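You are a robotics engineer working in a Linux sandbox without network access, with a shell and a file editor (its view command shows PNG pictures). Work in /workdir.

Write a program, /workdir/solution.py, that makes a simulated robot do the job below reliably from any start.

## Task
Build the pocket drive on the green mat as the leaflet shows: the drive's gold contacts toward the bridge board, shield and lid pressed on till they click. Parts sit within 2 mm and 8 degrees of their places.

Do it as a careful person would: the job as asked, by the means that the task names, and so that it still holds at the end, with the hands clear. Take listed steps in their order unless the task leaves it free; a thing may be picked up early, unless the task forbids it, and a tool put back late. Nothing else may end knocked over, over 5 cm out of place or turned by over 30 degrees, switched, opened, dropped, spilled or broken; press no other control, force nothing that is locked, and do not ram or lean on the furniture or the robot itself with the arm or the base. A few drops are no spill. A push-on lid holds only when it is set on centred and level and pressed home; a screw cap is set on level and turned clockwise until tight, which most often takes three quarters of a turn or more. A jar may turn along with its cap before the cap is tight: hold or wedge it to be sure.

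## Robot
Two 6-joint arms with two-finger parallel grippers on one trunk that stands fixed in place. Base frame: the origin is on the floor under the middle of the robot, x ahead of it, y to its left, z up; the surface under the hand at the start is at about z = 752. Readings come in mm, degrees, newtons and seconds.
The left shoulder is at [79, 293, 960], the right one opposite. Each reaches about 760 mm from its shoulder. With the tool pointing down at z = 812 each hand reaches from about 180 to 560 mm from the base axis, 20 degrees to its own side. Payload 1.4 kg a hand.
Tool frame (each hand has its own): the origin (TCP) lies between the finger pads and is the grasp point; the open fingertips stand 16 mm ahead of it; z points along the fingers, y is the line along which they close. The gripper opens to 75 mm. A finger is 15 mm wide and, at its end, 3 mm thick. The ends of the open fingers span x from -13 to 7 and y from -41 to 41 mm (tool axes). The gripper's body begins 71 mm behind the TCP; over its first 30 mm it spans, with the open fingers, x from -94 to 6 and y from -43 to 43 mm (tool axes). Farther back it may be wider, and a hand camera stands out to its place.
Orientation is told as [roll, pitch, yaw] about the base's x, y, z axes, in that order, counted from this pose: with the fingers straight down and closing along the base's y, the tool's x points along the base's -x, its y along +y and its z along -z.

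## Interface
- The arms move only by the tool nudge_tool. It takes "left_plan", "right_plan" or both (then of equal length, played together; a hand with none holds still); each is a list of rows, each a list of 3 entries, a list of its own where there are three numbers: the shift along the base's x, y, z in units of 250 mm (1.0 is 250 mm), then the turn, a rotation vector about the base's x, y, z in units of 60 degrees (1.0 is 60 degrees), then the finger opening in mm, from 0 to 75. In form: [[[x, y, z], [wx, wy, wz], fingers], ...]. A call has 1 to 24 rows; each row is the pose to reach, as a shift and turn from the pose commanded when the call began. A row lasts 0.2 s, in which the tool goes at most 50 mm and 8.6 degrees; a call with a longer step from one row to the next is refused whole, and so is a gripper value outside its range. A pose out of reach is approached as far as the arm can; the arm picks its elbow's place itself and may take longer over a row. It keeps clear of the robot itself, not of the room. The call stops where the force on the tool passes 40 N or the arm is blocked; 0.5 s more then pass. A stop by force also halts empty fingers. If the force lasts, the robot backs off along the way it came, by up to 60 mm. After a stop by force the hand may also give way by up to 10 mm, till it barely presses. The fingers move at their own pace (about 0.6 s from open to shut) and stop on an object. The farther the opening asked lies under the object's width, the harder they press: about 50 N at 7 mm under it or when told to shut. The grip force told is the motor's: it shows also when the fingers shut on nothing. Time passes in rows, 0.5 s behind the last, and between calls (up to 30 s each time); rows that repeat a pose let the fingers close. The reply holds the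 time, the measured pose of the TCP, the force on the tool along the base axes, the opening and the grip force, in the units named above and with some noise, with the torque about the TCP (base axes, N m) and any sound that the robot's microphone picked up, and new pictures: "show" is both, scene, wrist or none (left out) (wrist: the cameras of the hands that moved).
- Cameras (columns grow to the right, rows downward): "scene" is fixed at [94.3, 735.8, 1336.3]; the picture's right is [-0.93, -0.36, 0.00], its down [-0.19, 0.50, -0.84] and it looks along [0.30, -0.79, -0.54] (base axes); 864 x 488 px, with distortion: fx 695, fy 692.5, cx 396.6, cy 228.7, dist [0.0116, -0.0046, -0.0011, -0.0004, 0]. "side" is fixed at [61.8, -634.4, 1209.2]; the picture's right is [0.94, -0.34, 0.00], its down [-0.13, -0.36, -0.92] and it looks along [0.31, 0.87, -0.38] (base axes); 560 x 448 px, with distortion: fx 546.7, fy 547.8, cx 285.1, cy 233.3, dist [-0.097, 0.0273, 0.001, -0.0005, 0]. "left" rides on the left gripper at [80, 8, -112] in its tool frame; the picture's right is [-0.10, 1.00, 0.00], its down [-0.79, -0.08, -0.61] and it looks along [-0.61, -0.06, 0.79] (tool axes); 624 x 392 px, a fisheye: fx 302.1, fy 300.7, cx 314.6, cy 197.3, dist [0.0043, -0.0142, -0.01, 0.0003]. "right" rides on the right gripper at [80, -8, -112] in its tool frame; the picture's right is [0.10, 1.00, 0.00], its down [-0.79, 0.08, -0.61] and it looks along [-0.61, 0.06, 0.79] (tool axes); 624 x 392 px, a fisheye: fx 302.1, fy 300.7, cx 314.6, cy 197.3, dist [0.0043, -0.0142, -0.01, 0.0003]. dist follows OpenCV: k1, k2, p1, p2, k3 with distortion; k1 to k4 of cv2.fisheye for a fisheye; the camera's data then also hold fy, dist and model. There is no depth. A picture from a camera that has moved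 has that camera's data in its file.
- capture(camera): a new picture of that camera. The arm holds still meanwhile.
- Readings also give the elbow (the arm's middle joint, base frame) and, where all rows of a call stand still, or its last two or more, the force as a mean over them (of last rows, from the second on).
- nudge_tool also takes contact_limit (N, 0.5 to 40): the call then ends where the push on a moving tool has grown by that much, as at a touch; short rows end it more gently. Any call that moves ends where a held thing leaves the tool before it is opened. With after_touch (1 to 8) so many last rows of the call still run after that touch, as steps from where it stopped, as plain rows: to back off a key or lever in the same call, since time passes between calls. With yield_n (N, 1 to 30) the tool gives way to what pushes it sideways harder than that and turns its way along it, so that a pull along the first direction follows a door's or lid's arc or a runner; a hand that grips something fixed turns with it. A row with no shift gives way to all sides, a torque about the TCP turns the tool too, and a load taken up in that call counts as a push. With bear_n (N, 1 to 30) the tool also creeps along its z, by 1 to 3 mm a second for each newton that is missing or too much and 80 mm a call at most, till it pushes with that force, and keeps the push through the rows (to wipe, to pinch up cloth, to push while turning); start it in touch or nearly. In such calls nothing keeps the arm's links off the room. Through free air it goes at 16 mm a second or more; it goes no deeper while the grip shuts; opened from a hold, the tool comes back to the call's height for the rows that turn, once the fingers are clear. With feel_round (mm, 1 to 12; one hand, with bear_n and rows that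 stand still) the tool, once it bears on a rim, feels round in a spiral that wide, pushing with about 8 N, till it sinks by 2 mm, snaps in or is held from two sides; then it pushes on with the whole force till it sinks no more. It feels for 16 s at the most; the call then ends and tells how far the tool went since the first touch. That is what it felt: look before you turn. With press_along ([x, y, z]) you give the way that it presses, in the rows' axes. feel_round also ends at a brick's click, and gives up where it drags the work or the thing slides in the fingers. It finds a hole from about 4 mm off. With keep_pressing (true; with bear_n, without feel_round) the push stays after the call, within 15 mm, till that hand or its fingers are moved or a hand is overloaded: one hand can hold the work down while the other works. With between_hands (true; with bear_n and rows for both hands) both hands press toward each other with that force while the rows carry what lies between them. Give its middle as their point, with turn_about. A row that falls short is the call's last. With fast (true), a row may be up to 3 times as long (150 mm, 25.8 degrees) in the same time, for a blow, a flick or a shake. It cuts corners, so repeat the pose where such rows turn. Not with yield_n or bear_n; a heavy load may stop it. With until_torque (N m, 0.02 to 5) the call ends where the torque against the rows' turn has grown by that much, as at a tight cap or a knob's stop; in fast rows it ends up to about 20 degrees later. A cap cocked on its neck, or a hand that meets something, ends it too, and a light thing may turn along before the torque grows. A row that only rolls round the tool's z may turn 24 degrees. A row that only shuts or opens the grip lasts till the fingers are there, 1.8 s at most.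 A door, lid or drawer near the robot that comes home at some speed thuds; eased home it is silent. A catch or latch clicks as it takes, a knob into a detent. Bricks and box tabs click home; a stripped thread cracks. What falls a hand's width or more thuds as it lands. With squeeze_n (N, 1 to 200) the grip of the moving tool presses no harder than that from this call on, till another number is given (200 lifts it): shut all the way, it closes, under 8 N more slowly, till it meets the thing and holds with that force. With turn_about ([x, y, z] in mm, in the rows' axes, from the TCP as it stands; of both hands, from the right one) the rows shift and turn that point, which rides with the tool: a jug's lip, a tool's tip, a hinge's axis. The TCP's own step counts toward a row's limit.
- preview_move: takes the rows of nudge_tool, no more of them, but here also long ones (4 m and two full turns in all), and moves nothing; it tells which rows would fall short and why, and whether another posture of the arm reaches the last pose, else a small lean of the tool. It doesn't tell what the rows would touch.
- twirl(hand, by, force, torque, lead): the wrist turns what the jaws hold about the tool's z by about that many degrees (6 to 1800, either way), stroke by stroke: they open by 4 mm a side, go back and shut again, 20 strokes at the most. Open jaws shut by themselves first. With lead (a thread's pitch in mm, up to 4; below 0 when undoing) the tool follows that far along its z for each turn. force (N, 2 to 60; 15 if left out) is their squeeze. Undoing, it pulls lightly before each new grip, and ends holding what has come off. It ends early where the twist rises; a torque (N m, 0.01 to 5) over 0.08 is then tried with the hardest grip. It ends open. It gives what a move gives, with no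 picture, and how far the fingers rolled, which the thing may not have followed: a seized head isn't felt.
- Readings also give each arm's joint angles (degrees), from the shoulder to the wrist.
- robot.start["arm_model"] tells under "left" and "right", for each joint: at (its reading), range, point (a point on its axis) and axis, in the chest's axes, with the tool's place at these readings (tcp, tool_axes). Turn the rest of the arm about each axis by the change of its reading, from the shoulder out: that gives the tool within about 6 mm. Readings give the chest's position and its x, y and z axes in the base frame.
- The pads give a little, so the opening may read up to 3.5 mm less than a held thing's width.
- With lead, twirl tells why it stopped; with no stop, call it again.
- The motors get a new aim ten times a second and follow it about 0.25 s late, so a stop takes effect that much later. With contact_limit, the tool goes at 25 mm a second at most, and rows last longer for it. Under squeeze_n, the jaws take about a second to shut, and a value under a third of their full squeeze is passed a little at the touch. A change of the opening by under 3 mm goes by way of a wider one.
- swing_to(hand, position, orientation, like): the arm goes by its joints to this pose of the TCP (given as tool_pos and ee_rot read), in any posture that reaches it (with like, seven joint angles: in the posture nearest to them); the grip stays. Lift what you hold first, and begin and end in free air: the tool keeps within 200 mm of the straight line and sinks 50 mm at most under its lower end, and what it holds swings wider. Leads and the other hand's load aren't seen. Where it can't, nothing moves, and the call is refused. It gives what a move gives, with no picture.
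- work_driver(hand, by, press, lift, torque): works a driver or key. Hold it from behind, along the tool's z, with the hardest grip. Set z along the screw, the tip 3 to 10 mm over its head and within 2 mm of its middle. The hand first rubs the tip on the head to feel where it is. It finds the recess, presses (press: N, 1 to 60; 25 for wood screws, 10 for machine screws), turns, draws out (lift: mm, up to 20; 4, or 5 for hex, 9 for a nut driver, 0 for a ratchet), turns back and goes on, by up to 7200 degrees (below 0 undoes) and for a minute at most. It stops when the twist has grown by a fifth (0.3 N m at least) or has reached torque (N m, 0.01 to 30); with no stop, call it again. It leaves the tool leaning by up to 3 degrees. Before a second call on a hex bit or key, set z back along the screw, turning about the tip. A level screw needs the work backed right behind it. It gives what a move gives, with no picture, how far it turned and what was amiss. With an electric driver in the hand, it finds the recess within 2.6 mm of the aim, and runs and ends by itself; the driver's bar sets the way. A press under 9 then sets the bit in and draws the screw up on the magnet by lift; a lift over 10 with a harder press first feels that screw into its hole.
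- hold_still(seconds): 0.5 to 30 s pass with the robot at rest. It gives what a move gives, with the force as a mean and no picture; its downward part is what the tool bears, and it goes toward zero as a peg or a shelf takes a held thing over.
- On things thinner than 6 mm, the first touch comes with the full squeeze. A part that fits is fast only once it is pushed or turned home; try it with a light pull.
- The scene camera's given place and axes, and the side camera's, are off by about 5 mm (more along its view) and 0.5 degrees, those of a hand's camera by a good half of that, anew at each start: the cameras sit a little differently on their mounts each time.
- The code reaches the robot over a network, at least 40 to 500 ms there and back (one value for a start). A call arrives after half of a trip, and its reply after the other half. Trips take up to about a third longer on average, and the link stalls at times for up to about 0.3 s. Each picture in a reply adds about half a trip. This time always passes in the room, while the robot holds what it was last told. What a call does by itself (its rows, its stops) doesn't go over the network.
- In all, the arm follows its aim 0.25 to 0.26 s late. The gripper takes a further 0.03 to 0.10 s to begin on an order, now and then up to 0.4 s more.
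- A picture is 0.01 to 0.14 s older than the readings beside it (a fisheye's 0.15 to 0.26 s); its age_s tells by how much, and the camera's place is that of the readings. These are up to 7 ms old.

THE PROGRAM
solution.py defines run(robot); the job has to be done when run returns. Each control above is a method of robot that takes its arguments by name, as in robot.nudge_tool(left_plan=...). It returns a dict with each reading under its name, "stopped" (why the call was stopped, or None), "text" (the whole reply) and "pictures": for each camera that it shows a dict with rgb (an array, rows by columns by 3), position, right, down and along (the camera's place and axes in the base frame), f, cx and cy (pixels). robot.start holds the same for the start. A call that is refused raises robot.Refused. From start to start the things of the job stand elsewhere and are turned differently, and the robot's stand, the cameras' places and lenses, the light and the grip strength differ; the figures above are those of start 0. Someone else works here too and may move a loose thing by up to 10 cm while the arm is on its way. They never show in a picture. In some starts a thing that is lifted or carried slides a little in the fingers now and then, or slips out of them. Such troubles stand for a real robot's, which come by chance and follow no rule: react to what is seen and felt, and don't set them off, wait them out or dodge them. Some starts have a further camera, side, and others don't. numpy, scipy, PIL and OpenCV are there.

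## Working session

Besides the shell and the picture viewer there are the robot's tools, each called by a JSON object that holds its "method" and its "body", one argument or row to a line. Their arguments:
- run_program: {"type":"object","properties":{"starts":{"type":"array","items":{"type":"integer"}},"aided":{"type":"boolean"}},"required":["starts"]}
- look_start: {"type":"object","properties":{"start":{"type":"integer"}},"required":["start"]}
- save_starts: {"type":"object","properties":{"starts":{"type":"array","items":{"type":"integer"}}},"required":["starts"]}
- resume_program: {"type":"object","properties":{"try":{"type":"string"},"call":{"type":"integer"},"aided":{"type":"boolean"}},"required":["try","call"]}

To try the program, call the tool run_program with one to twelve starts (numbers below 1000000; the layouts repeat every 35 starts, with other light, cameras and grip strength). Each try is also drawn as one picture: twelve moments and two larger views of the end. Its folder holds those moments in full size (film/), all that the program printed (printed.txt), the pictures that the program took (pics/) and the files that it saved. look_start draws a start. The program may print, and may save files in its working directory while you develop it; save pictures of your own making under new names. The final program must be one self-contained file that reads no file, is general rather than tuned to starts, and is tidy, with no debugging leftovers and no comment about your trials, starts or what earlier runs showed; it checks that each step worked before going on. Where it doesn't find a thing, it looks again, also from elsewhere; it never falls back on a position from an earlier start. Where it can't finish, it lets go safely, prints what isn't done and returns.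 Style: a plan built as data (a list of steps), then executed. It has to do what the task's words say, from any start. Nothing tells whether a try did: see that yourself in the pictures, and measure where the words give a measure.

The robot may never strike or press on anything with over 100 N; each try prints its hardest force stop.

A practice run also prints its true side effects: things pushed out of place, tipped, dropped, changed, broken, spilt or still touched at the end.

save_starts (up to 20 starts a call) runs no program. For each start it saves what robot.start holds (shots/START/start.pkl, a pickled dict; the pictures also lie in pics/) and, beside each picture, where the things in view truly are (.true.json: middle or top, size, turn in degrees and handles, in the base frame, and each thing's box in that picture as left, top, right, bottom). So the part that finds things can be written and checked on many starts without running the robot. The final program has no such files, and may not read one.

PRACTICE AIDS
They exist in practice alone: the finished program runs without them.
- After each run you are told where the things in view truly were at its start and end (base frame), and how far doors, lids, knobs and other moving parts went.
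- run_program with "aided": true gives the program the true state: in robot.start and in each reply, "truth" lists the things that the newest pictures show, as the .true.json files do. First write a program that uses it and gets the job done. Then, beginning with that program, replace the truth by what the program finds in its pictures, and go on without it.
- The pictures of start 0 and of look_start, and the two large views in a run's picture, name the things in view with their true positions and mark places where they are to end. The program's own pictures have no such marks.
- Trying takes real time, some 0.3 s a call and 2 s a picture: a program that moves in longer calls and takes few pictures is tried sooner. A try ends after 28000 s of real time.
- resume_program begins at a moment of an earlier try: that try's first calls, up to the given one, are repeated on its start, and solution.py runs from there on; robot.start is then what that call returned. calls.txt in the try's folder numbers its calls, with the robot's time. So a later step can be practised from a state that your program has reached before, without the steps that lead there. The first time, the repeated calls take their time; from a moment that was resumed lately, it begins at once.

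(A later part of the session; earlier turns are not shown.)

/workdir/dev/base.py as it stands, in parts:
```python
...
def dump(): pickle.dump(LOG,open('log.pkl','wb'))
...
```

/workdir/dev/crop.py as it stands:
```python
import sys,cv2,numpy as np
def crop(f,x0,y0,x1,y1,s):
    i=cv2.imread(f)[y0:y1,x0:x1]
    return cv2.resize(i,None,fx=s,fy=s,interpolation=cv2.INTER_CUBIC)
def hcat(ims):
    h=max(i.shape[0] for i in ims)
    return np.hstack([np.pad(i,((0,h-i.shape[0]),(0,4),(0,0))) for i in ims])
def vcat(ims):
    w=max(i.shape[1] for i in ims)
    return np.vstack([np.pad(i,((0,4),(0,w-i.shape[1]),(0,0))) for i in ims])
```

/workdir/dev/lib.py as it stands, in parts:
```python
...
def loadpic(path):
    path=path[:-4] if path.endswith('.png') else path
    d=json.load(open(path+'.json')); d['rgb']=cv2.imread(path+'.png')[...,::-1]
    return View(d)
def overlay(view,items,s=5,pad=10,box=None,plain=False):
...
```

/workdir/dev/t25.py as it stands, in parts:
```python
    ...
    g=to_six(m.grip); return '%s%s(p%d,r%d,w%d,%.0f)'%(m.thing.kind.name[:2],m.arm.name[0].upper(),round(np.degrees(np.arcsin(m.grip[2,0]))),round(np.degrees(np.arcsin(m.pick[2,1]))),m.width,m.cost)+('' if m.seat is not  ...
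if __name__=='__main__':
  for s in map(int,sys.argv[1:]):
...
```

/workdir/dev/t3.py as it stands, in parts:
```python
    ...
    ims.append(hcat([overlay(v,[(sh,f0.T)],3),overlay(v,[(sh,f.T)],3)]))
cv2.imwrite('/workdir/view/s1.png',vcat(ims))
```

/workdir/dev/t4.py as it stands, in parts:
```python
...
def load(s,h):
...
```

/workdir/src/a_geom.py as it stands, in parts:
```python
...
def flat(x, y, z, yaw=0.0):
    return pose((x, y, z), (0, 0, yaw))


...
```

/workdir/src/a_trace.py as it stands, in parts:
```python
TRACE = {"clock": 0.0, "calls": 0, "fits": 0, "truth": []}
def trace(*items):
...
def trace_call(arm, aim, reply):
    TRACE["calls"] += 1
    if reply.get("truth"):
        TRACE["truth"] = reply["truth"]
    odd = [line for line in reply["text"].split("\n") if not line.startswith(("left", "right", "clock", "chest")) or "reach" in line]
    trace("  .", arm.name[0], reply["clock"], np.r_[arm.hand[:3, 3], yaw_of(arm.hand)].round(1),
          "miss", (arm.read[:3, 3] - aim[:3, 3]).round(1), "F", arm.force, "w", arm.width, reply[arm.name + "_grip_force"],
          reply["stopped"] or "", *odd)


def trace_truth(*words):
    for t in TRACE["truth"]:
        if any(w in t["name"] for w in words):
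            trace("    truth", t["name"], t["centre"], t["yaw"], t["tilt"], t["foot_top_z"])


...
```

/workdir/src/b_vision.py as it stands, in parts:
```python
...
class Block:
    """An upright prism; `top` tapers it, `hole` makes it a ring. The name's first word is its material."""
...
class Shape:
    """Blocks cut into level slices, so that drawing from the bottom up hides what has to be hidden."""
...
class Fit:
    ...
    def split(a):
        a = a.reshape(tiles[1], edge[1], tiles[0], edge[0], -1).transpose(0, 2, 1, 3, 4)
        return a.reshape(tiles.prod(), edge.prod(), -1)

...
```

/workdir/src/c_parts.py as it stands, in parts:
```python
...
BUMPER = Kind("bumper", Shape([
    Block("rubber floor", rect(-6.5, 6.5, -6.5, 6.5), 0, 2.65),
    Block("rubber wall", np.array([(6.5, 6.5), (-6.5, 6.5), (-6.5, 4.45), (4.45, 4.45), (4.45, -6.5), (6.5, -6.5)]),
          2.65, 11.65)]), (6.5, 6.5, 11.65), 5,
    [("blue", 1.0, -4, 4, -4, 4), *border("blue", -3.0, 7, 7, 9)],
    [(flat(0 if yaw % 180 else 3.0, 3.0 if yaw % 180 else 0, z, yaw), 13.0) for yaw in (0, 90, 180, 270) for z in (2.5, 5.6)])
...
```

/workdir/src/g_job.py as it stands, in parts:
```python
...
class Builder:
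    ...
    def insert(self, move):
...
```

```bash
cd /workdir && cat runs/012_start0/trace.txt | cut -c1-260 | tail -12; echo; cut -c1-230 runs/012_start2/trace.txt
```

```text
4 tips right [ 4.22 -2.73 -1.07 -0.03 -0.3   0.12] 0.19
4 update case [-2.61 -5.2   0.19 -0.13  0.28  0.1 ] 2.36 0.31 0.84
4 identify bumper 464.00 76.00 ((0.33 1618 169) (0.33 1619 169) (0.33 1626 169) (0.42 1366 -106))
4 update bumper [-0.   -0.   -0.01 -0.77 -0.67  0.  ] 0.60 0.33 1.00
4 identify bridge board 564.00 2.00 ()
4 identify bridge board 564.00 70.00 ()
5   . r 21.40 [230.1 -43.8 805.4  30.6] miss [-0.4 -1.   0.9] F [ 0.4 -0.8  0.8] w 75.10 0.00 
5 tips right [ 4.17 -2.75 -1.2  -0.05 -0.18  0.16] 0.21
5 identify bridge board 290.00 -16.00 ()
5 identify bridge board 276.00 -22.00 ()
5 identify bridge board 350.00 -26.00 ()
6   . r 25.20 [200.6 -52.3 799.4 -36.4] miss [ 1.6 -0.8  2.8] F [ 0.8  0.3 -0.6] w 75.10 0.20  right hand out of reach, approached as far as the arm can: row 9 (row 9: the arm would meet the robot's body; short by 1.0 mm and 3.0 degrees)

0 ===== find the parts
0 tips right [-7.79 -1.91  3.27 -0.11 -0.14  0.17] 0.35
1   . l 5.40 [300.3 379.3 947.5  -0. ] miss [ 0.3 -0.7 -1.5] F [ 2.7  1.3 -0.2] w 75.30 0.10 
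2   . r 8.00 [334.  -39.8 857.9  44.6] miss [-2.1 -1.1 -0.3] F [ 0.7 -0.2  0.7] w 74.80 0.10 
2 identify case 320.00 -54.00 ((0.34 14999 -139) (0.42 13568 41))
2 update case [ 0.    0.    4.62  0.49  0.44 -0.  ] 0.24 0.34 0.77
2 identify drive 323.00 -51.00 ()
2 identify drive 323.00 -39.00 ()
2 identify drive 308.00 -75.00 ()
3   . r 12.80 [315.3 -48.8 858.1  45.3] miss [-1.9 -1.2 -0.4] F [1.2 1.7 0.4] w 74.80 0.10 
3 update case [-0.4   1.61  1.32  0.22  0.38 -0.13] 3.89 0.32 1.00
3 identify drive 302.00 -84.00 ()
3 identify drive 323.00 -42.00 ()
4   . r 18.40 [338.2 -65.5 811.6 -29.7] miss [ 0.2 -1.   1.2] F [-0.9 -0.2  0.3] w 74.80 0.10 
4 tips right [-7.75 -1.92  3.41  0.06 -0.07  0.19] 0.44
4 update case [-4.66 -5.02 -0.58 -0.43 -0.64 -0.33] 6.82 0.32 0.93
4 identify bumper 314.00 46.00 ((0.27 1302 -108) (0.27 1303 -108) (0.27 1301 -108) (0.46 1191 163))
4 update bumper [ 0.   -0.   -0.57 -0.51  0.96 -0.  ] 1.26 0.27 0.77
4 identify bumper 438.00 -90.00 ((0.39 891 -165) (0.39 892 -166) (0.39 892 -166) (0.39 894 -165))
4 update bumper [ 0.   -0.   -1.52  0.26  0.44  0.  ] 0.41 0.39 1.00
5   . r 24.10 [312.4 -63.9 824.2  44.4] miss [-1.2  0.2  0.5] F [0.1 0.3 1.2] w 74.80 0.10 
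5 tips right [-7.68 -1.94  2.98 -0.09 -0.15  0.17] 0.37
5 update case [ 0.31  0.42  0.33 -0.24  0.48  0.16] 3.78 0.31 1.00
5 identify drive 309.00 -82.00 ()
5 identify drive 339.00 -55.00 ()
5 identify drive 338.00 -54.00 ()
5 identify bumper 226.00 52.00 ((0.31 704 173) (0.31 709 173) (0.31 707 174) (0.56 456 -98))
5 update bumper [ 0.   -0.   -0.61 -0.97 -0.09 -0.  ] 0.81 0.31 1.00
5 update case [ 0.15 -0.57 -0.36  0.   -0.34  0.01] 1.59 0.34 0.77
5 identify lid 197.00 71.00 ()
5 identify lid 197.00 110.00 ()
5 identify drive 332.00 -37.00 ()
5 identify drive 305.00 -61.00 ()
6   . r 33.20 [448.9  41.8 811.  150.1] miss [-0.9 -0.1  1.4] F [ 1.  -0.3  1.3] w 74.80 0.00 
6 tips right [-7.57 -1.9   2.74 -0.33 -0.22 -0.09] 0.39
6 identify lid 462.00 28.00 ((0.26 15803 -101))
6 update lid [-0.   -0.   -0.66  1.33 -0.55 -0.  ] 7.72 0.26 1.00
6 identify bridge board 450.00 -94.00 ()
6 identify bridge board 442.00 -80.00 ()
6 identify bridge board 434.00 -94.00 ()
6 identify bridge board 376.00 -34.00 ()
6 identify bridge board 382.00 -48.00 ()
6 identify bridge board 366.00 -46.00 ()
7   . r 36.40 [448.4  42.8 823.2 150.4] miss [0.8 1.4 0.8] F [-0.9  0.1  0.7] w 74.80 0.00 
8   . r 41.90 [ 294.6 -380.5  946.     4.3] miss [ 0.4  0.2 -0.6] F [-2.2  0.9 -1.5] w 74.80 0.00 
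9   . l 44.40 [341.3 171.7 869.1 -30.1] miss [ 0.  -0.7  0.6] F [-0.5 -0.3  0.9] w 75.30 0.10 
9 identify drive 413.00 171.00 ((0.26 25689 -77))
9 update drive [-0.    0.    9.08  5.31 -3.31 -0.  ] 5.23 0.26 0.93
9 identify bridge board 308.00 166.00 ((0.26 8700 -77))
9 update bridge board [ 0.    0.   -4.43  2.    0.11 -0.  ] 5.26 0.26 1.00
9 identify chip shield 260.00 156.00 ((0.26 5981 14) (0.27 5883 14) (0.27 5926 103))
9 update chip shield [-0.    0.   -1.9  -1.28 -1.14  0.  ] 0.42 0.26 1.00
10   . l 47.20 [379.5 169.2 868.  -29.7] miss [-1.9 -1.5 -0.3] F [-0.3  0.7  0.5] w 75.30 0.10 
10 tips left [-1.23  0.39  2.46  0.24 -0.09 -0.03] 0.47
10 update drive [ 3.12  1.1  -2.35 -2.76 -1.67 -0.56] 21.22 0.26 1.00
11   . l 51.50 [403.9 203.5 823.9  44.7] miss [-0.2  0.5  0.9] F [-0.3 -0.3  1.8] w 75.30 0.00 
11 tips left [-1.23  0.37  2.56  0.13 -0.2  -0.11] 0.28
11 update drive [ 0.35 -1.25 -1.98 -0.23  0.54  0.35] 4.26 0.27 1.00
12   . l 55.90 [338.8 -78.5 808.7 -29.7] miss [-0.1 -0.   0.3] F [ 1.3 -0.8  0.4] w 75.30 0.10 
12 tips left [-1.18  0.32  2.4   0.2  -0.15 -0.05] 0.35
12 update case [11.13 -5.07  5.47  0.35  0.16  1.02] 11.11 0.26 1.00
12 update drive [ 0.01 -1.08  1.54  0.37  0.13 -0.06] 3.24 0.27 0.93
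12 update bridge board [ 0.19  0.31 -1.21  0.53  0.29  0.2 ] 0.95 0.27 1.00
13   . l 58.20 [344.6 -74.2 814.1 -29.6] miss [ 0.3 -0.6  0.3] F [-2.7  4.5 -0.4] w 75.30 0.10 
14   . l 62.00 [283.7 381.4 952.2  -1.5] miss [ 0.7  1.1 -0.9] F [1.8 0.5 1.2] w 75.30 0.10 
15   . r 66.80 [496.8 -67.8 810.8 119.9] miss [-0.6  0.6  1.8] F [0.3 0.3 0.8] w 74.80 0.10 
15 tips right [-7.82 -2.12  3.51 -0.1  -0.18  0.31] 0.48
15 identify bumper 500.00 -64.00 ((0.41 1325 25) (0.41 1317 25) (0.41 1315 25))
15 update bumper [ 0.    0.   -2.73  0.78  0.43 -0.  ] 1.76 0.41 1.00
15 found case True [ 311.68  -58.07  752.03 -134.68]
15 found lid True [ 447.78   29.38  752.   -100.03]
15 found bridge board True [314.85 174.66 765.91 -78.35]
15 found drive True [383.67 189.05 765.98 -78.17]
15 found bumper False [454. -82. 752.   0.]
15 found bumper False [522. -58. 752.   0.]
15 found bumper True [ 298.17   45.15  752.   -104.93]
15 found bumper False [198. 298. 752.   0.]
15 found chip shield True [265.76 163.95 765.98  12.19]
15 found bumper False [ 496. -126.  752.    0.]
15 found bumper True [212.68  49.8  752.   175.3 ]
15 found bumper True [500.55 -65.67 751.99  24.54]
15 found bumper True [ 432.71  -85.5   752.   -162.72]
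15 found bumper False [248. 300. 752.   0.]
15 found bumper False [536. 308. 752.   0.]
15 found bumper False [294. 306. 752.   0.]
15 found bumper False [220. 304. 752.   0.]
15 ===== put the case within reach
15 ===== bridge board onto its pins
15 move left bridge board [ 3.9 -7.8  4.4  0.   0.  90. ] [ 281.91  -88.18  755.23   -0.     -0.   -134.68] 1.39 True
16   . r 72.50 [496.7 -67.7 818.7 119.9] miss [-0.8  0.8 -2.7] F [-0.4 -0.2 -1.4] w 74.80 0.10 
17   . r 77.20 [ 292.6 -379.9  945.7    5.4] miss [ 0.5 -0.3 -0.5] F [ 1.1 -0.4  0.5] w 74.80 0.00 
18   . l 80.40 [308.9 168.6 793.   11.3] miss [ 0.6 -0.8  1.1] F [-0.4  1.6  1.2] w 75.30 0.10 
18 tips left [-1.27  0.43  2.45  0.14 -0.08 -0.11] 0.29
18 update bridge board [ 1.77 -1.06 -0.2   1.08  1.05  0.08] 11.63 0.27 1.00
18 pick bridge board [314.6  173.82 765.91   0.     0.   -77.94] moved 0.88 0.41 doubt 0.55
18     truth green bridge board (331.00 169.00 770.00) -79.00 0 (766.00 775.00)
18     truth parts board (350.00 173.00 761.00) -79.00 0 (752.00 771.00)
18     truth donor board (265.00 -285.00 770.00) -90.00 0 (766.00 775.00)
18     truth board rest (265.00 -285.00 759.00) -90.00 0 (752.00 766.00)
18     truth parts board (275.00 420.00 764.00) -90.00 0 (752.00 776.00)
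19   . l 82.20 [309.7 169.8 792.9  11.8] miss [ 0.5 -0.4  0.7] F [ 0.6 -0.2  1.2] w 24.60 0.00 
20   . l 83.80 [308.1 168.5 770.1  12.1] miss [ 0.6 -0.3  0.7] F [-0.3  0.6  1. ] w 24.60 0.00 
21   . l 85.40 [308.3 169.1 770.   12.2] miss [0.8 0.3 0.6] F [ 0.9 -0.6  2.8] w 11.10 24.10 
21 gripped [ 0.35  0.08 -0.16 -0.16  0.07  0.  ] 11.10
22   . l 86.70 [308.6 169.  781.9  12.1] miss [ 0.7  0.3 -1.6] F [-1.   0.4 -1.3] w 11.10 27.50 
22 held bridge board [-0.12 -0.45 -0.    0.46  2.12 -0.13] 0.34 0.57
23   . l 90.30 [310.5 -49.  776.  -43.8] miss [ 0.4 -1.2  2.9] F [-0.8  0.6  0.1] w 11.10 27.50 
23 held bridge board [-0.13  0.   -0.   -0.   -0.16  0.2 ] 0.32 0.58
23 update case [ 0.67 -2.15  1.03 -0.2  -0.28 -0.1 ] 6.03 0.21 0.87
24   . l 92.70 [309.6 -48.6 756.7 -44.1] miss [-0.2 -1.1  3.5] F [-0.1 -0.2  0.6] w 11.10 27.40 
24 update case [ 0.63 -0.59  0.23 -0.2   0.13 -0.12] 2.52 0.21 0.85
24 touch [ 0.03  0.05 -1.02  0.16  0.13  0.38] pressing 1.45
24 held bridge board [-0.13 -0.84 -0.   -0.31 -0.03  0.24] 0.27 0.58
25   . l 94.40 [309.7 -48.3 768.4 -44. ] miss [-0.6 -0.5 -1. ] F [ 1.3 -1.2 -0.6] w 11.10 27.20 
26   . l 95.70 [272.5 -87.9 771.3 -45. ] miss [-0.7 -1.6  0.8] F [ 0.8 -1.  -0.2] w 11.10 27.40 
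27   . l 97.50 [272.5 -87.7 758.9 -45. ] miss [-0.7 -1.4  1.9] F [ 0.7 -1.   3.1] w 11.10 27.20 
27 update case [ 0.96 -1.11  0.83 -0.02  0.46  0.32] 10.03 0.22 0.76
27 held bridge board [ 0.2   0.29 -0.   -0.13  1.01 -0.69] 0.43 0.57
27 landed bridge board 0 [ 0.19  0.37 -0.16  0.03 -0.16 -0.59] pressing -0.12
28   . l 99.10 [273.6 -86.9 757.8 -45.1] miss [-0.7 -1.   4.1] F [-1.5  1.2  4.3] w 11.10 27.40 
28 update case [ 0.11 -0.48 -0.07 -0.02  0.32  0.04] 2.58 0.22 0.76
28 held bridge board [ 0.2   0.48 -0.    0.44  0.84 -0.63] 0.45 0.57
28 deeper [ 0.12  0.33 -0.54  0.06 -0.26 -0.61] pressing 2.08
28     truth lower case half (325.00 -59.00 758.00) -136.00 0 (752.00 764.00)
28     truth green bridge board (294.00 -89.00 761.00) -137.00 1 (756.00 765.00)
28     truth board rest (265.00 -285.00 759.00) -90.00 0 (752.00 766.00)
28     truth donor board (265.00 -285.00 770.00) -90.00 0 (766.00 775.00)
28     truth burnt board (450.00 -280.00 756.00) -90.00 0 (752.00 761.00)
28     truth parts board (350.00 173.00 761.00) -79.00 0 (752.00 771.00)
29   . l 100.50 [273.5 -87.4 758.4 -45.2] miss [-0.7 -1.3  2.4] F [ 1.6 -1.9  4.1] w 11.10 26.80 
30   . l 101.70 [273.4 -87.3 758.3 -45.2] miss [-0.8 -1.2  2.3] F [ 0.1 -0.7  0.7] w 18.40 0.00 
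31   . l 102.90 [273.1 -86.  766.5 -45.2] miss [-1.2  0.4 -2.6] F [-0.1 -0.3 -1.9] w 18.40 0.00 
32   . l 104.50 [273.7 -85.8 776.  -45.1] miss [-0.7  0.8 -1.4] F [-0.8 -0.7 -1.1] w 74.50 0.10 
32 tips left [-1.59  0.42  3.11  0.12 -0.14 -0.13] 0.27
32 update case [ 0.13 -0.03  1.77 -0.01  0.44  0.15] 12.61 0.31 0.94
32 fitted bridge board [ 0.46  0.05 -0.    0.09  0.05 -0.38] 0.47 1.00
32     truth lower case half (325.00 -59.00 758.00) -136.00 0 (752.00 764.00)
32     truth green bridge board (294.00 -89.00 761.00) -136.00 0 (756.00 765.00)
32     truth board rest (265.00 -285.00 759.00) -90.00 0 (752.00 766.00)
32     truth donor board (265.00 -285.00 770.00) -90.00 0 (766.00 775.00)
32     truth burnt board (450.00 -280.00 756.00) -90.00 0 (752.00 761.00)
32     truth parts board (350.00 173.00 761.00) -79.00 0 (752.00 771.00)
32 result bridge board [ 0.46  0.05 -0.    0.09  0.05 -0.38]
32 ===== shield over the chip
32 move left chip shield [0.  0.  2.3 0.  0.  0. ] [286.53 -93.96 757.24   0.     0.   -44.17] 1.73 True
33   . l 109.00 [267.7 162.5 789.1  12.1] miss [-0.8 -0.8  1. ] F [-0.8  0.1  0.8] w 74.50 0.10 
33 update chip shield [ 0.5  -0.09  2.41  0.08 -0.92 -0.41] 4.15 0.35 1.00
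33 pick chip shield [268.16 162.27 766.12   0.     0.    12.09] moved 0.29 0.28 doubt 0.61
33     truth brass chip shield (282.00 160.00 769.00) -79.00 0 (766.00 772.00)
34   . l 112.00 [265.8 163.2 787.5  11.9] miss [-1.4 -0.3 -0.5] F [ 0.7 -0.4 -1.6] w 25.90 0.10 
35   . l 113.60 [268.2 162.4 768.4  12. ] miss [-0.6 -0.9  1.3] F [ 1.1 -0.9  0.7] w 25.90 0.10 
36   . l 115.70 [268.1 162.3 767.6  12. ] miss [-0.7 -1.   0.5] F [-0.1  0.4  0.8] w 13.60 26.70 
36 gripped [ 0.09  0.06 -0.04  0.16  0.12 -0.07] 13.60
37   . l 117.10 [268.4 162.8 780.5  12.1] miss [-0.6 -0.3 -0.9] F [ 0.3 -0.5 -1.5] w 13.60 26.70 
37 held chip shield [ 0.05 -0.11  0.    0.11 -0.6  -1.2 ] 0.36 0.54
38   . l 120.30 [317.8 -50.2 771.  -42.8] miss [-0.7 -1.   0.7] F [ 0.2  0.9 -0.5] w 13.60 26.10 
38 held chip shield [-0.06  0.02  0.    0.17 -0.84 -0.37] 0.39 0.54
38 update case [-0.19  0.14 -0.34 -0.01 -0.16 -0.23] 1.17 0.25 0.92
39   . l 122.80 [318.3 -50.1 754.  -42.8] miss [-0.6 -0.8  1.8] F [0.3 0.1 0.3] w 13.60 26.60 
39 update case [ 0.07 -0.19 -0.3  -0.08 -0.09 -0.07] 0.45 0.26 0.89
39 touch [ 0.18  0.26 -1.43  0.2  -0.09  0.08] pressing 0.87
39 held chip shield [-0.77  0.15  0.    0.08 -0.22  0.26] 0.32 0.54
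40   . l 124.60 [319.3 -50.2 766.2 -42.7] miss [-0.  -0.7 -2.3] F [ 1.4 -2.8 -0.9] w 13.60 26.90 
41   . l 125.90 [288.6 -93.2 771.4 -43.4] miss [0.8 0.4 0.4] F [-2.5  4.2  0.3] w 13.60 26.30 
42   . l 127.70 [288.4 -93.7 759.7 -43.3] miss [ 0.6 -0.   4.6] F [ 2.8 -4.8  7.5] w 13.60 26.60 
42 update case [ 1.95 -1.02 -0.72  0.14  0.46  0.16] 11.18 0.28 0.82
42 held chip shield [-0.02 -0.11  0.   -0.14  0.23  0.52] 0.46 0.54
42 landed chip shield 0 [ 1.25  3.36  2.    0.17 -0.41 -0.23] pressing 3.68
42     truth lower case half (325.00 -59.00 758.00) -136.00 0 (752.00 764.00)
42     truth brass chip shield (303.00 -92.00 765.00) -135.00 2 (761.00 768.00)
43   . l 130.40 [287.1 -93.9 759.6 -43.2] miss [0.4 0.3 4.6] F [ 2.4 -3.3  7.8] w 13.60 26.60 
43 update case [ 1.78 -0.37 -0.57  0.14  0.43 -0.17] 9.35 0.30 0.81
43 held chip shield [ 0.03 -0.27  0.   -0.08 -0.35  0.56] 0.60 0.54
43 landed chip shield 1 [ 0.16  1.85  1.73  0.15 -0.29 -0.04] pressing 3.60
43     truth lower case half (325.00 -59.00 758.00) -136.00 0 (752.00 764.00)
43     truth brass chip shield (301.00 -92.00 764.00) -135.00 2 (761.00 768.00)
44   . l 133.10 [286.5 -93.9 758.  -43.1] miss [0.4 0.9 2.9] F [-0.4  3.   3.3] w 13.60 26.20 
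44 update case [ 0.26 -0.45 -0.32  0.26  0.34 -0.39] 6.94 0.28 0.81
44 held chip shield [ 0.27 -0.21  0.   -0.05 -0.99  1.23] 0.61 0.53
44 landed chip shield 2 [ 0.01  0.18 -0.08 -0.01 -0.26  0.32] pressing 1.98
44     truth lower case half (324.00 -59.00 758.00) -136.00 0 (752.00 764.00)
44     truth brass chip shield (299.00 -93.00 762.00) -135.00 2 (758.00 766.00)
45   . l 134.60 [286.7 -93.7 757.4 -43.1] miss [1.  1.3 4.3] F [-1.2  1.3  5.6] w 13.60 26.70 
46   . l 135.60 [286.2 -94.1 757.1 -43. ] miss [0.4 0.8 6. ] F [-0.7  2.   8. ] w 13.60 26.30 
47   . l 136.50 [286.2 -93.7 756.5 -43.1] miss [0.4 1.2 7.3] F [-0.6  3.2  9.5] w 13.60 26.90  heard: snap
48   . l 137.50 [286.4 -93.5 756.2 -43. ] miss [0.7 1.5 9. ] F [ 2.4 -1.3 14.4] w 13.60 26.70 
49   . l 138.50 [285.9 -94.2 757.8 -43.1] miss [0.1 0.7 2.6] F [0.1 2.3 5.7] w 13.60 26.60  heard: pop
50   . l 140.00 [286.6 -94.2 757.5 -43.1] miss [0.8 0.8 2.3] F [ 2.1 -2.7  4.2] w 20.70 5.50 
51   . l 141.20 [286.1 -94.8 765.8 -43.2] miss [ 0.2  0.3 -2.4] F [-0.7  1.8 -0.4] w 19.30 0.10 
52   . l 142.90 [286.  -94.9 773.8 -43.2] miss [ 0.   0.3 -2.5] F [ 2.  -3.1 -0.5] w 75.00 0.00 
52 update case [-0.69 -1.4   1.75  0.25  0.15  1.33] 32.16 0.34 0.96
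52 fitted chip shield [ 0.75 -0.56  0.    0.   -0.04  1.41] 0.61 1.00
52     truth lower case half (325.00 -57.00 758.00) -135.00 0 (752.00 764.00)
52     truth brass chip shield (301.00 -93.00 763.00) -133.00 0 (759.00 766.00)
52 ===== bumper into a pocket
52 move left bumper [ 0.   3.   5.6  0.   0.  90. ] [ 308.93  -90.21  753.34   -0.     -0.   -133.73] 0.56 True
53   . l 146.80 [302.1  44.6 779.8 -15.1] miss [1.8 0.6 1.2] F [0.5 0.  0.3] w 75.00 0.00 
53 update bumper [-0.05  1.11 -1.29  0.41  0.57  0.69] 1.40 0.36 1.00
53 pick bumper [ 297.96   45.45  752.     -0.     -0.   -104.69] moved 0.19 0.21 doubt 0.53
53     truth blue corner bumper (313.00 45.00 758.00) -105.00 0 (752.00 764.00)
53     truth blue corner bumper (447.00 -88.00 758.00) -163.00 0 (752.00 764.00)
53     truth blue corner bumper (510.00 -70.00 758.00) 24.00 0 (752.00 764.00)
53     truth blue corner bumper (228.00 50.00 758.00) 174.00 0 (752.00 764.00)
54   . l 149.80 [300.9  44.5 780.1 -15.1] miss [1.4 0.3 1.1] F [-0.8  0.   0. ] w 25.20 0.10 
55   . l 151.30 [300.1  44.4 757.7 -14.8] miss [0.4 0.2 1.3] F [ 1.3 -0.8  1.7] w 25.20 0.00 
56   . l 152.90 [300.5  44.7 757.4 -14.8] miss [0.9 0.5 0.9] F [ 1.  -0.5  1.3] w 12.00 27.90 
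56 gripped [-0.68 -0.53  0.12 -0.04 -0.34 -0.11] 12.00
57   . l 154.30 [300.2  44.4 768.1 -14.9] miss [ 0.2  0.5 -2.5] F [-0.3  0.5 -1.6] w 12.00 28.50 
57 held bumper [-0.35 -0.49 -0.    1.53  1.05  2.11] 0.44 0.62
58   . l 157.10 [318.5 -51.8 774.7 -45.6] miss [ 0.7 -0.2  0.9] F [0.2 0.6 1.1] w 12.00 28.10 
58 held bumper [ 0.01  0.24 -0.    2.21 -0.15 -0.12] 0.28 0.62
58 update case [-1.48  0.26 -0.32  0.21 -0.53 -0.04] 8.37 0.32 0.93
59   . l 159.60 [317.9 -50.8 758.3 -45.7] miss [-0.3  0.1  2.9] F [ 1.2 -2.4  5.2] w 12.00 28.60 
59 update case [-1.06 -0.17 -0.76  0.1  -0.37  0.08] 6.60 0.33 0.90
59 touch [ 1.25 -0.35 -0.04  0.05  0.04 -0.04] pressing 1.88
59 held bumper [ 0.07  0.24 -0.    2.12 -0.14 -1.15] 0.31 0.62
60   . l 161.40 [317.6 -50.8 768.7 -45.7] miss [-0.6  0.7 -3.4] F [-0.5 -0.4 -0.9] w 12.00 28.50 
61   . l 162.80 [314.1 -93.7 773.  -44.8] miss [ 2.8 -1.8  1.7] F [-1.2  3.3  0.8] w 12.00 28.30 
62   . l 164.60 [311.1 -90.2 757.4 -44.8] miss [-0.3  1.9  1.7] F [-1.5  3.5  0.4] w 12.10 29.10 
62 update case [ 3.32 10.8  -0.18  0.27 -0.41 -0.07] 196.13 0.33 0.88
62 not measured case (0.33 0.88 True)
62 identify case 316.36 -67.12 ((0.33 78016 -134))
62 update case [ 0.    0.   -0.14  0.24 -0.39  0.  ] 4.32 0.33 0.88
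62 held bumper [ 0.06 -1.42  0.   -1.53 -0.12 -1.2 ] 0.32 0.66
62 landed bumper 0 [ -5.16 -11.69  -1.78  -0.19   0.22  -0.19] pressing 0.66
62     truth lower case half (327.00 -60.00 758.00) -134.00 0 (752.00 764.00)
62     truth blue corner bumper (320.00 -80.00 762.00) -136.00 9 (754.00 769.00)
62     truth blue corner bumper (447.00 -88.00 758.00) -163.00 0 (752.00 764.00)
62     truth blue corner bumper (510.00 -70.00 758.00) 24.00 0 (752.00 764.00)
62     truth blue corner bumper (228.00 50.00 758.00) 174.00 0 (752.00 764.00)
63   . l 167.50 [311.8 -89.1 756.9 -44.7] miss [-0.3  1.8  1. ] F [-2.5  3.4  3.5] w 12.10 28.80 
64   . l 168.60 [316.1 -96.3 755.8 -44.5] miss [ 4.1 -5.8  0.9] F [-3.8  5.   0.3] w 18.20 0.00 
65   . l 170.70 [319.7 -99.4 749.1 -44.1] miss [  8.1  -9.3 -18.2] F [ 1.2 -0.2 -2.6] w 18.20 0.10 stopped in row 2 (left hand): the force on the tool passed its limit at 40 N (the readings are from after the stop); the commanded 
```

```bash
cd /workdir && cat > dev/show.py <<'E'
from lib import *
def fits(run):
    out=[]
    with open(f'/workdir/runs/{run}/fits.pkl','rb') as f:
        while True:
            try: out.append(pickle.load(f))
            except EOFError: return out
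def picture(run,call,arm):
    return loadpic(f'/workdir/runs/{run}/pics/{call:03d}_{arm}')
def shape_of(f): return Shape([Block(*b) for b in f['blocks']])
if __name__=='__main__':
    run=sys.argv[1]; F=fits(run); ims=[]; s=int(os.environ.get('S',3)); box=eval(os.environ.get('BOX','(170,20,460,250)')); cols=int(os.environ.get('C',2))
    for a in sys.argv[2:]:
        plain=a.endswith('p'); c=int(a.rstrip('p')); fs=[f for f in F if f['call']==c]
        arm=os.path.basename(glob.glob(f'/workdir/runs/{run}/pics/{c:03d}_*.png')[0])[4:-4]; v=picture(run,c,arm)
        items=[(shape_of(f),f['T']) for f in fs if f['T'] is not None]
        im=overlay(v,items or [(BUMPER.shape,flat(0,0,100))],s,box=box,plain=plain or not items); cv2.putText(im,a,(5,22),0,.8,(0,255,255),2); ims.append(im)
    cv2.imwrite('/workdir/view/s1.png',vcat([hcat(ims[i:i+cols]) for i in range(0,len(ims),cols)]))
E
cd dev; head -5 ../runs/012_start2/calls.txt | cut -c1-200; python show.py 012_start2 32 52p 59 59p 62 62p
```

```text
1 5.4 s nudge_tool
2 8.0 s nudge_tool
3 12.8 s nudge_tool
4 18.4 s nudge_tool
5 24.1 s nudge_toolTraceback (most recent call last):
  File "/workdir/dev/show.py", line 15, in <module>
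    arm=os.path.basename(glob.glob(f'/workdir/runs/{run}/pics/{c:03d}_*.png')[0])[4:-4]; v=picture(run,c,arm)
                         ~~~~~~~~~~~~~~~~~~~~~~~~~~~~~~~~~~~~~~~~~~~~~~~~~~~~^^^
IndexError: list index out of range
```

View /workdir/view/s1.png

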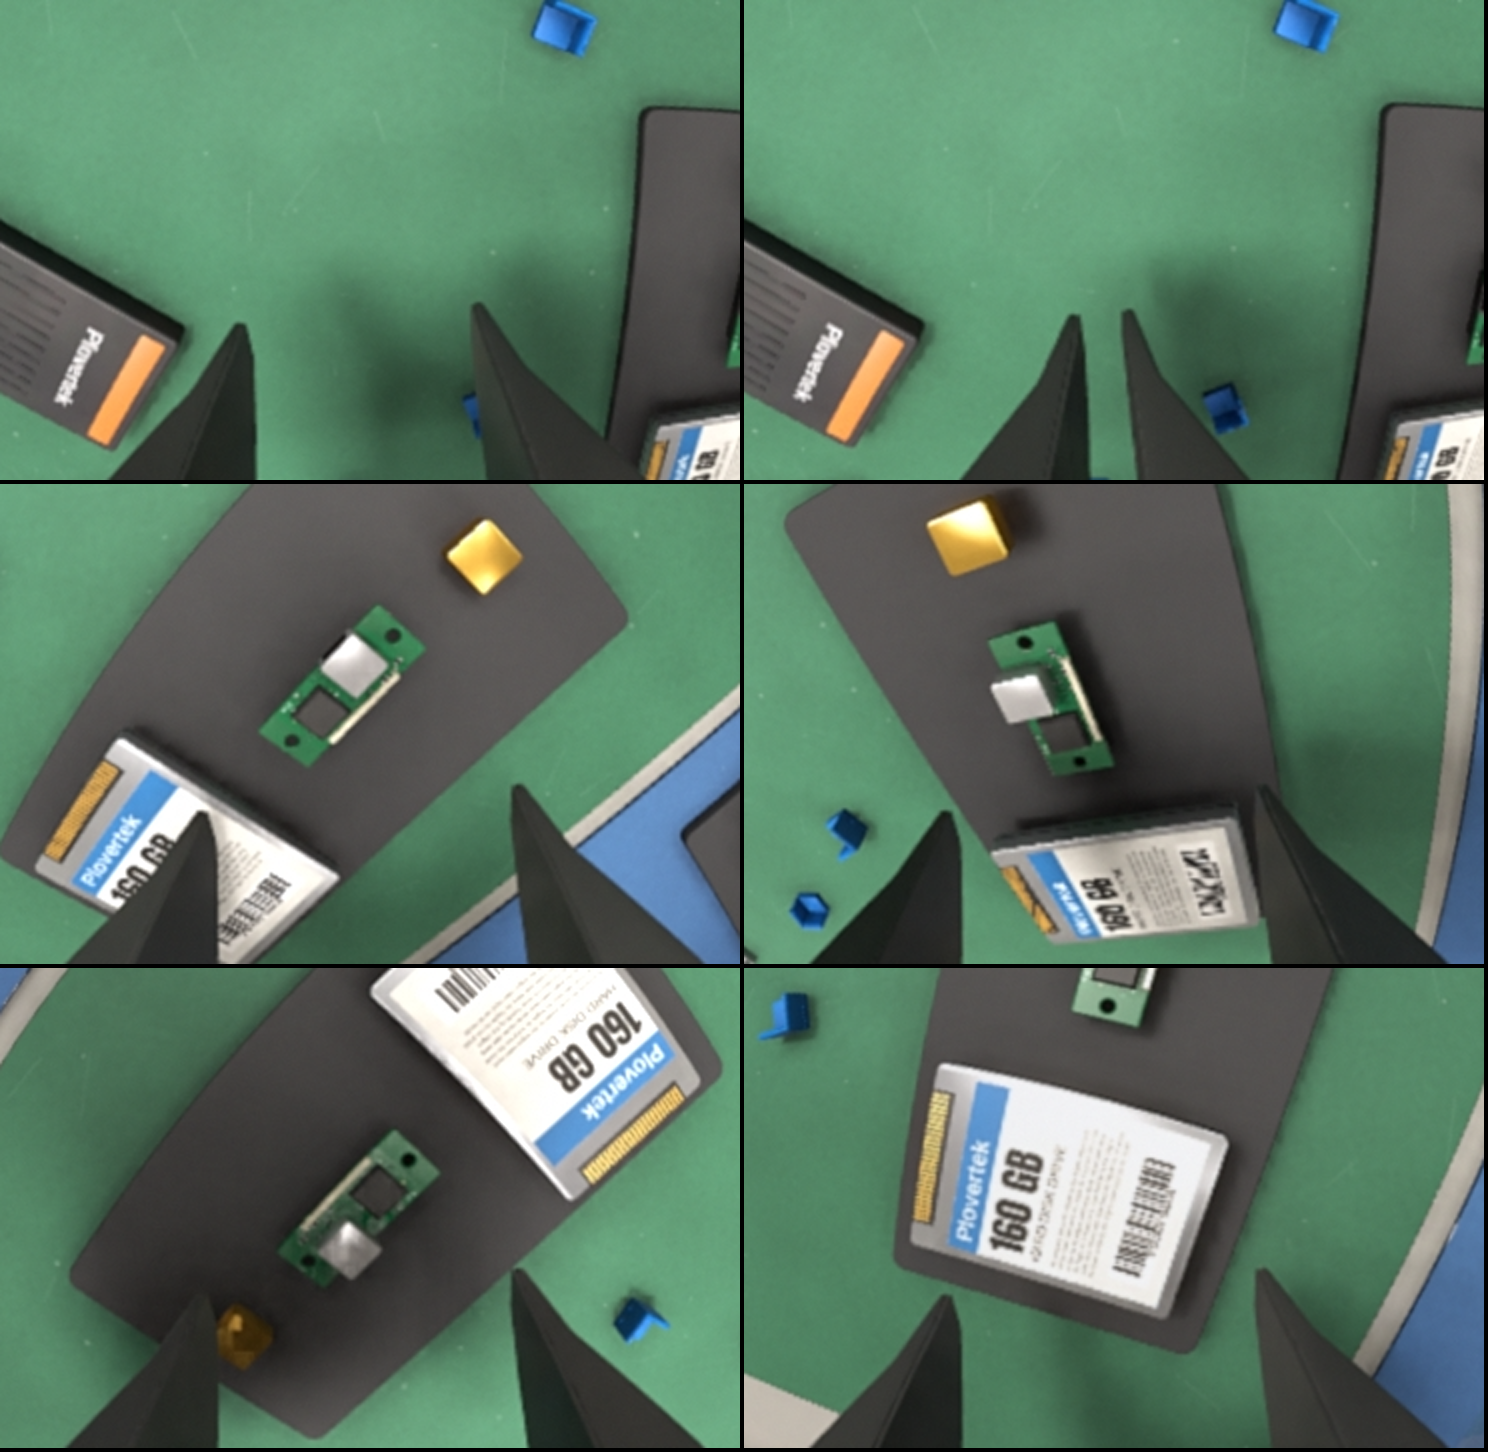

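View /workdir/runs/012_start2/film.png

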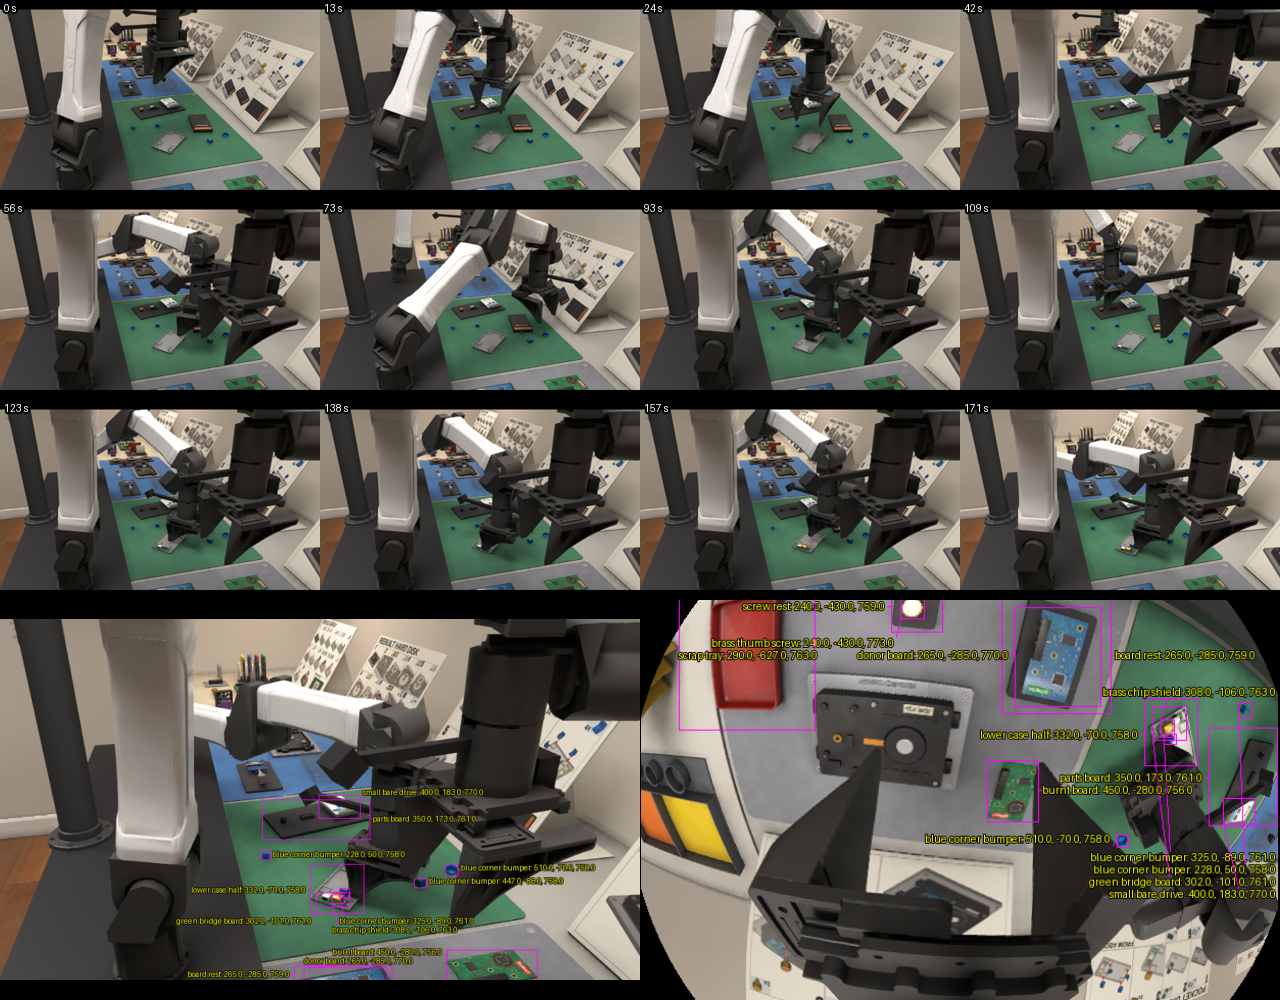

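```bash
cd /workdir && ls runs/012_start2/pics | grep png | tr '\n' ' '; ls runs/012_start2; cat runs/012_start2/pics/*25_left.json | head -c 900; sed -n '58,70p' runs/012_start2/calls.txt; python - <<'E'
import sys; sys.path.insert(0,'dev')
import cv2,glob
from crop import *
fs=sorted(glob.glob('runs/012_start2/film/*.png')); print(fs)
cv2.imwrite('view/s2.png',vcat([hcat([cv2.imread(f) for f in fs[-2:]])]))
E
```

```text
000_left.png 000_right.png 000_scene.png 000_side.png 003_right.png 004_right.png 006_right.png 008_right.png 010_right.png 015_left.png 016_left.png 018_left.png 019_left.png 024_right.png 028_left.png 033_left.png 035_left.png 036_left.png 040_left.png 041_left.png 046_left.png 047_left.png 053_left.png 054_left.png 055_left.png 059_left.png 060_left.png 062_left.png 071_left.png 072_left.png 077_left.png 078_left.png 080_left.png 083_left.png calls.txt
film
film.png
fits.pkl
pics
printed.txt
solution.py
trace.txt
58 157.1 s nudge_tool
59 159.6 s nudge_tool
60 161.4 s nudge_tool
61 162.8 s nudge_tool
62 164.6 s nudge_tool
63 167.5 s nudge_tool
64 168.6 s nudge_tool
65 170.7 s nudge_tool
['runs/012_start2/film/00_0s.png', 'runs/012_start2/film/01_13s.png', 'runs/012_start2/film/02_24s.png', 'runs/012_start2/film/03_42s.png', 'runs/012_start2/film/04_56s.png', 'runs/012_start2/film/05_73s.png', 'runs/012_start2/film/06_93s.png', 'runs/012_start2/film/07_109s.png', 'runs/012_start2/film/08_123s.png', 'runs/012_start2/film/09_138s.png', 'runs/012_start2/film/10_157s.png', 'runs/012_start2/film/11_171s.png']cat: 'runs/012_start2/pics/*25_left.json': No such file or directory
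```

View /workdir/view/s2.png

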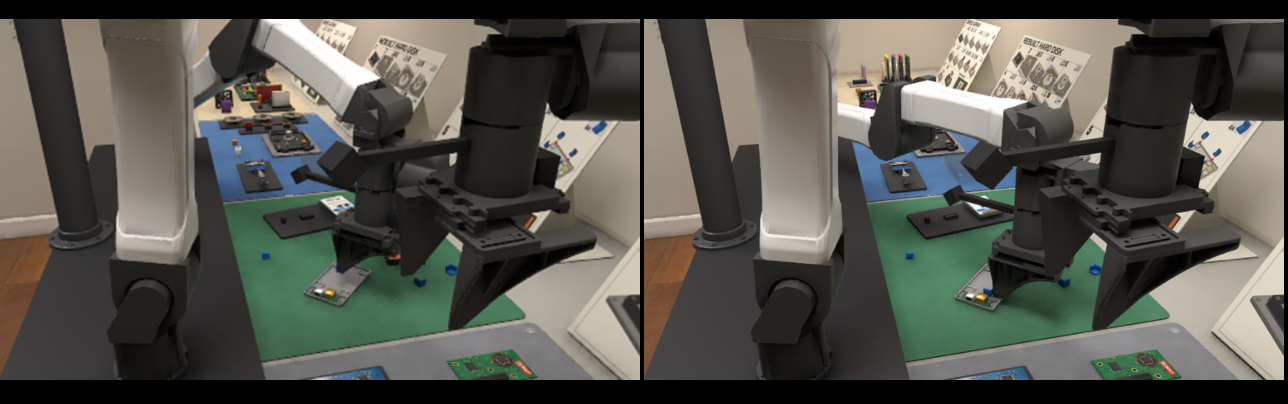

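```bash
cd /workdir && python - <<'E'
p='dev/show.py'; s=open(p).read()
s=s.replace('''def picture(run,call,arm):
    return loadpic(f'/workdir/runs/{run}/pics/{call:03d}_{arm}')''','''def picture(run,call):
    fs=sorted(f for f in glob.glob(f'/workdir/runs/{run}/pics/*.png') if not os.path.basename(f).startswith('000'))
    fs.sort(key=lambda f:int(os.path.basename(f).split('_')[0]))
    calls=sorted({f['call'] for f in fits(run)}|{int(l.split()[0]) for l in open(f'/workdir/runs/{run}/trace.txt') if ' PIC' in l})
    if not os.environ.get('BACK'): calls=sorted({int(l.split()[0]) for l in open(f'/workdir/runs/{run}/trace.txt') if ' PIC' in l}); return loadpic(fs[calls.index(call)])
    return loadpic(fs[calls.index(call)-len(calls)])''')
s=s.replace("arm=os.path.basename(glob.glob(f'/workdir/runs/{run}/pics/{c:03d}_*.png')[0])[4:-4]; v=picture(run,c,arm)","v=picture(run,c)")
open(p,'w').write(s)
p='src/a_trace.py'; s=open(p).read()
s=s.replace('''          reply["stopped"] or "", *odd)''','''          "q", np.delete(reply[arm.name + "_joint angles"], 2).round().astype(int), "PIC" * bool(reply["pictures"]), reply["stopped"] or "", *odd)
    import pickle
    with open("calls.pkl", "ab") as f:
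        pickle.dump(dict(call=TRACE["calls"], arm=arm.name, aim=aim, read=arm.read, hand=arm.hand, errors=arm.errors,
                         reply={k: v for k, v in reply.items() if k not in ("pictures", "text")}), f)''')
s=s.replace('''        if any(w in t["name"] for w in words):''','''        if any(w in t["name"] for w in words) and abs(t["centre"][1]) < 330 and t["name"].split()[0] not in ("parts", "donor", "board", "burnt"):''')
open(p,'w').write(s)
E
cd dev; BACK=1 python show.py 012_start2 32 52p 59 59p 62 62p; cat ../runs/012_start2/pics/083_left.json
```

```text
{"position": [265.7, -54.4, 889.1], "right": [0.753, 0.6574, -0.0303], "down": [0.5263, -0.5739, 0.6274], "along": [0.3951, -0.4884, -0.778], "f": 302.1, "cx": 314.6, "cy": 197.3, "fy": 300.7, "dist": [0.0043, -0.0142, -0.01, 0.0003], "model": "fisheye", "age_s": 0.176}
```

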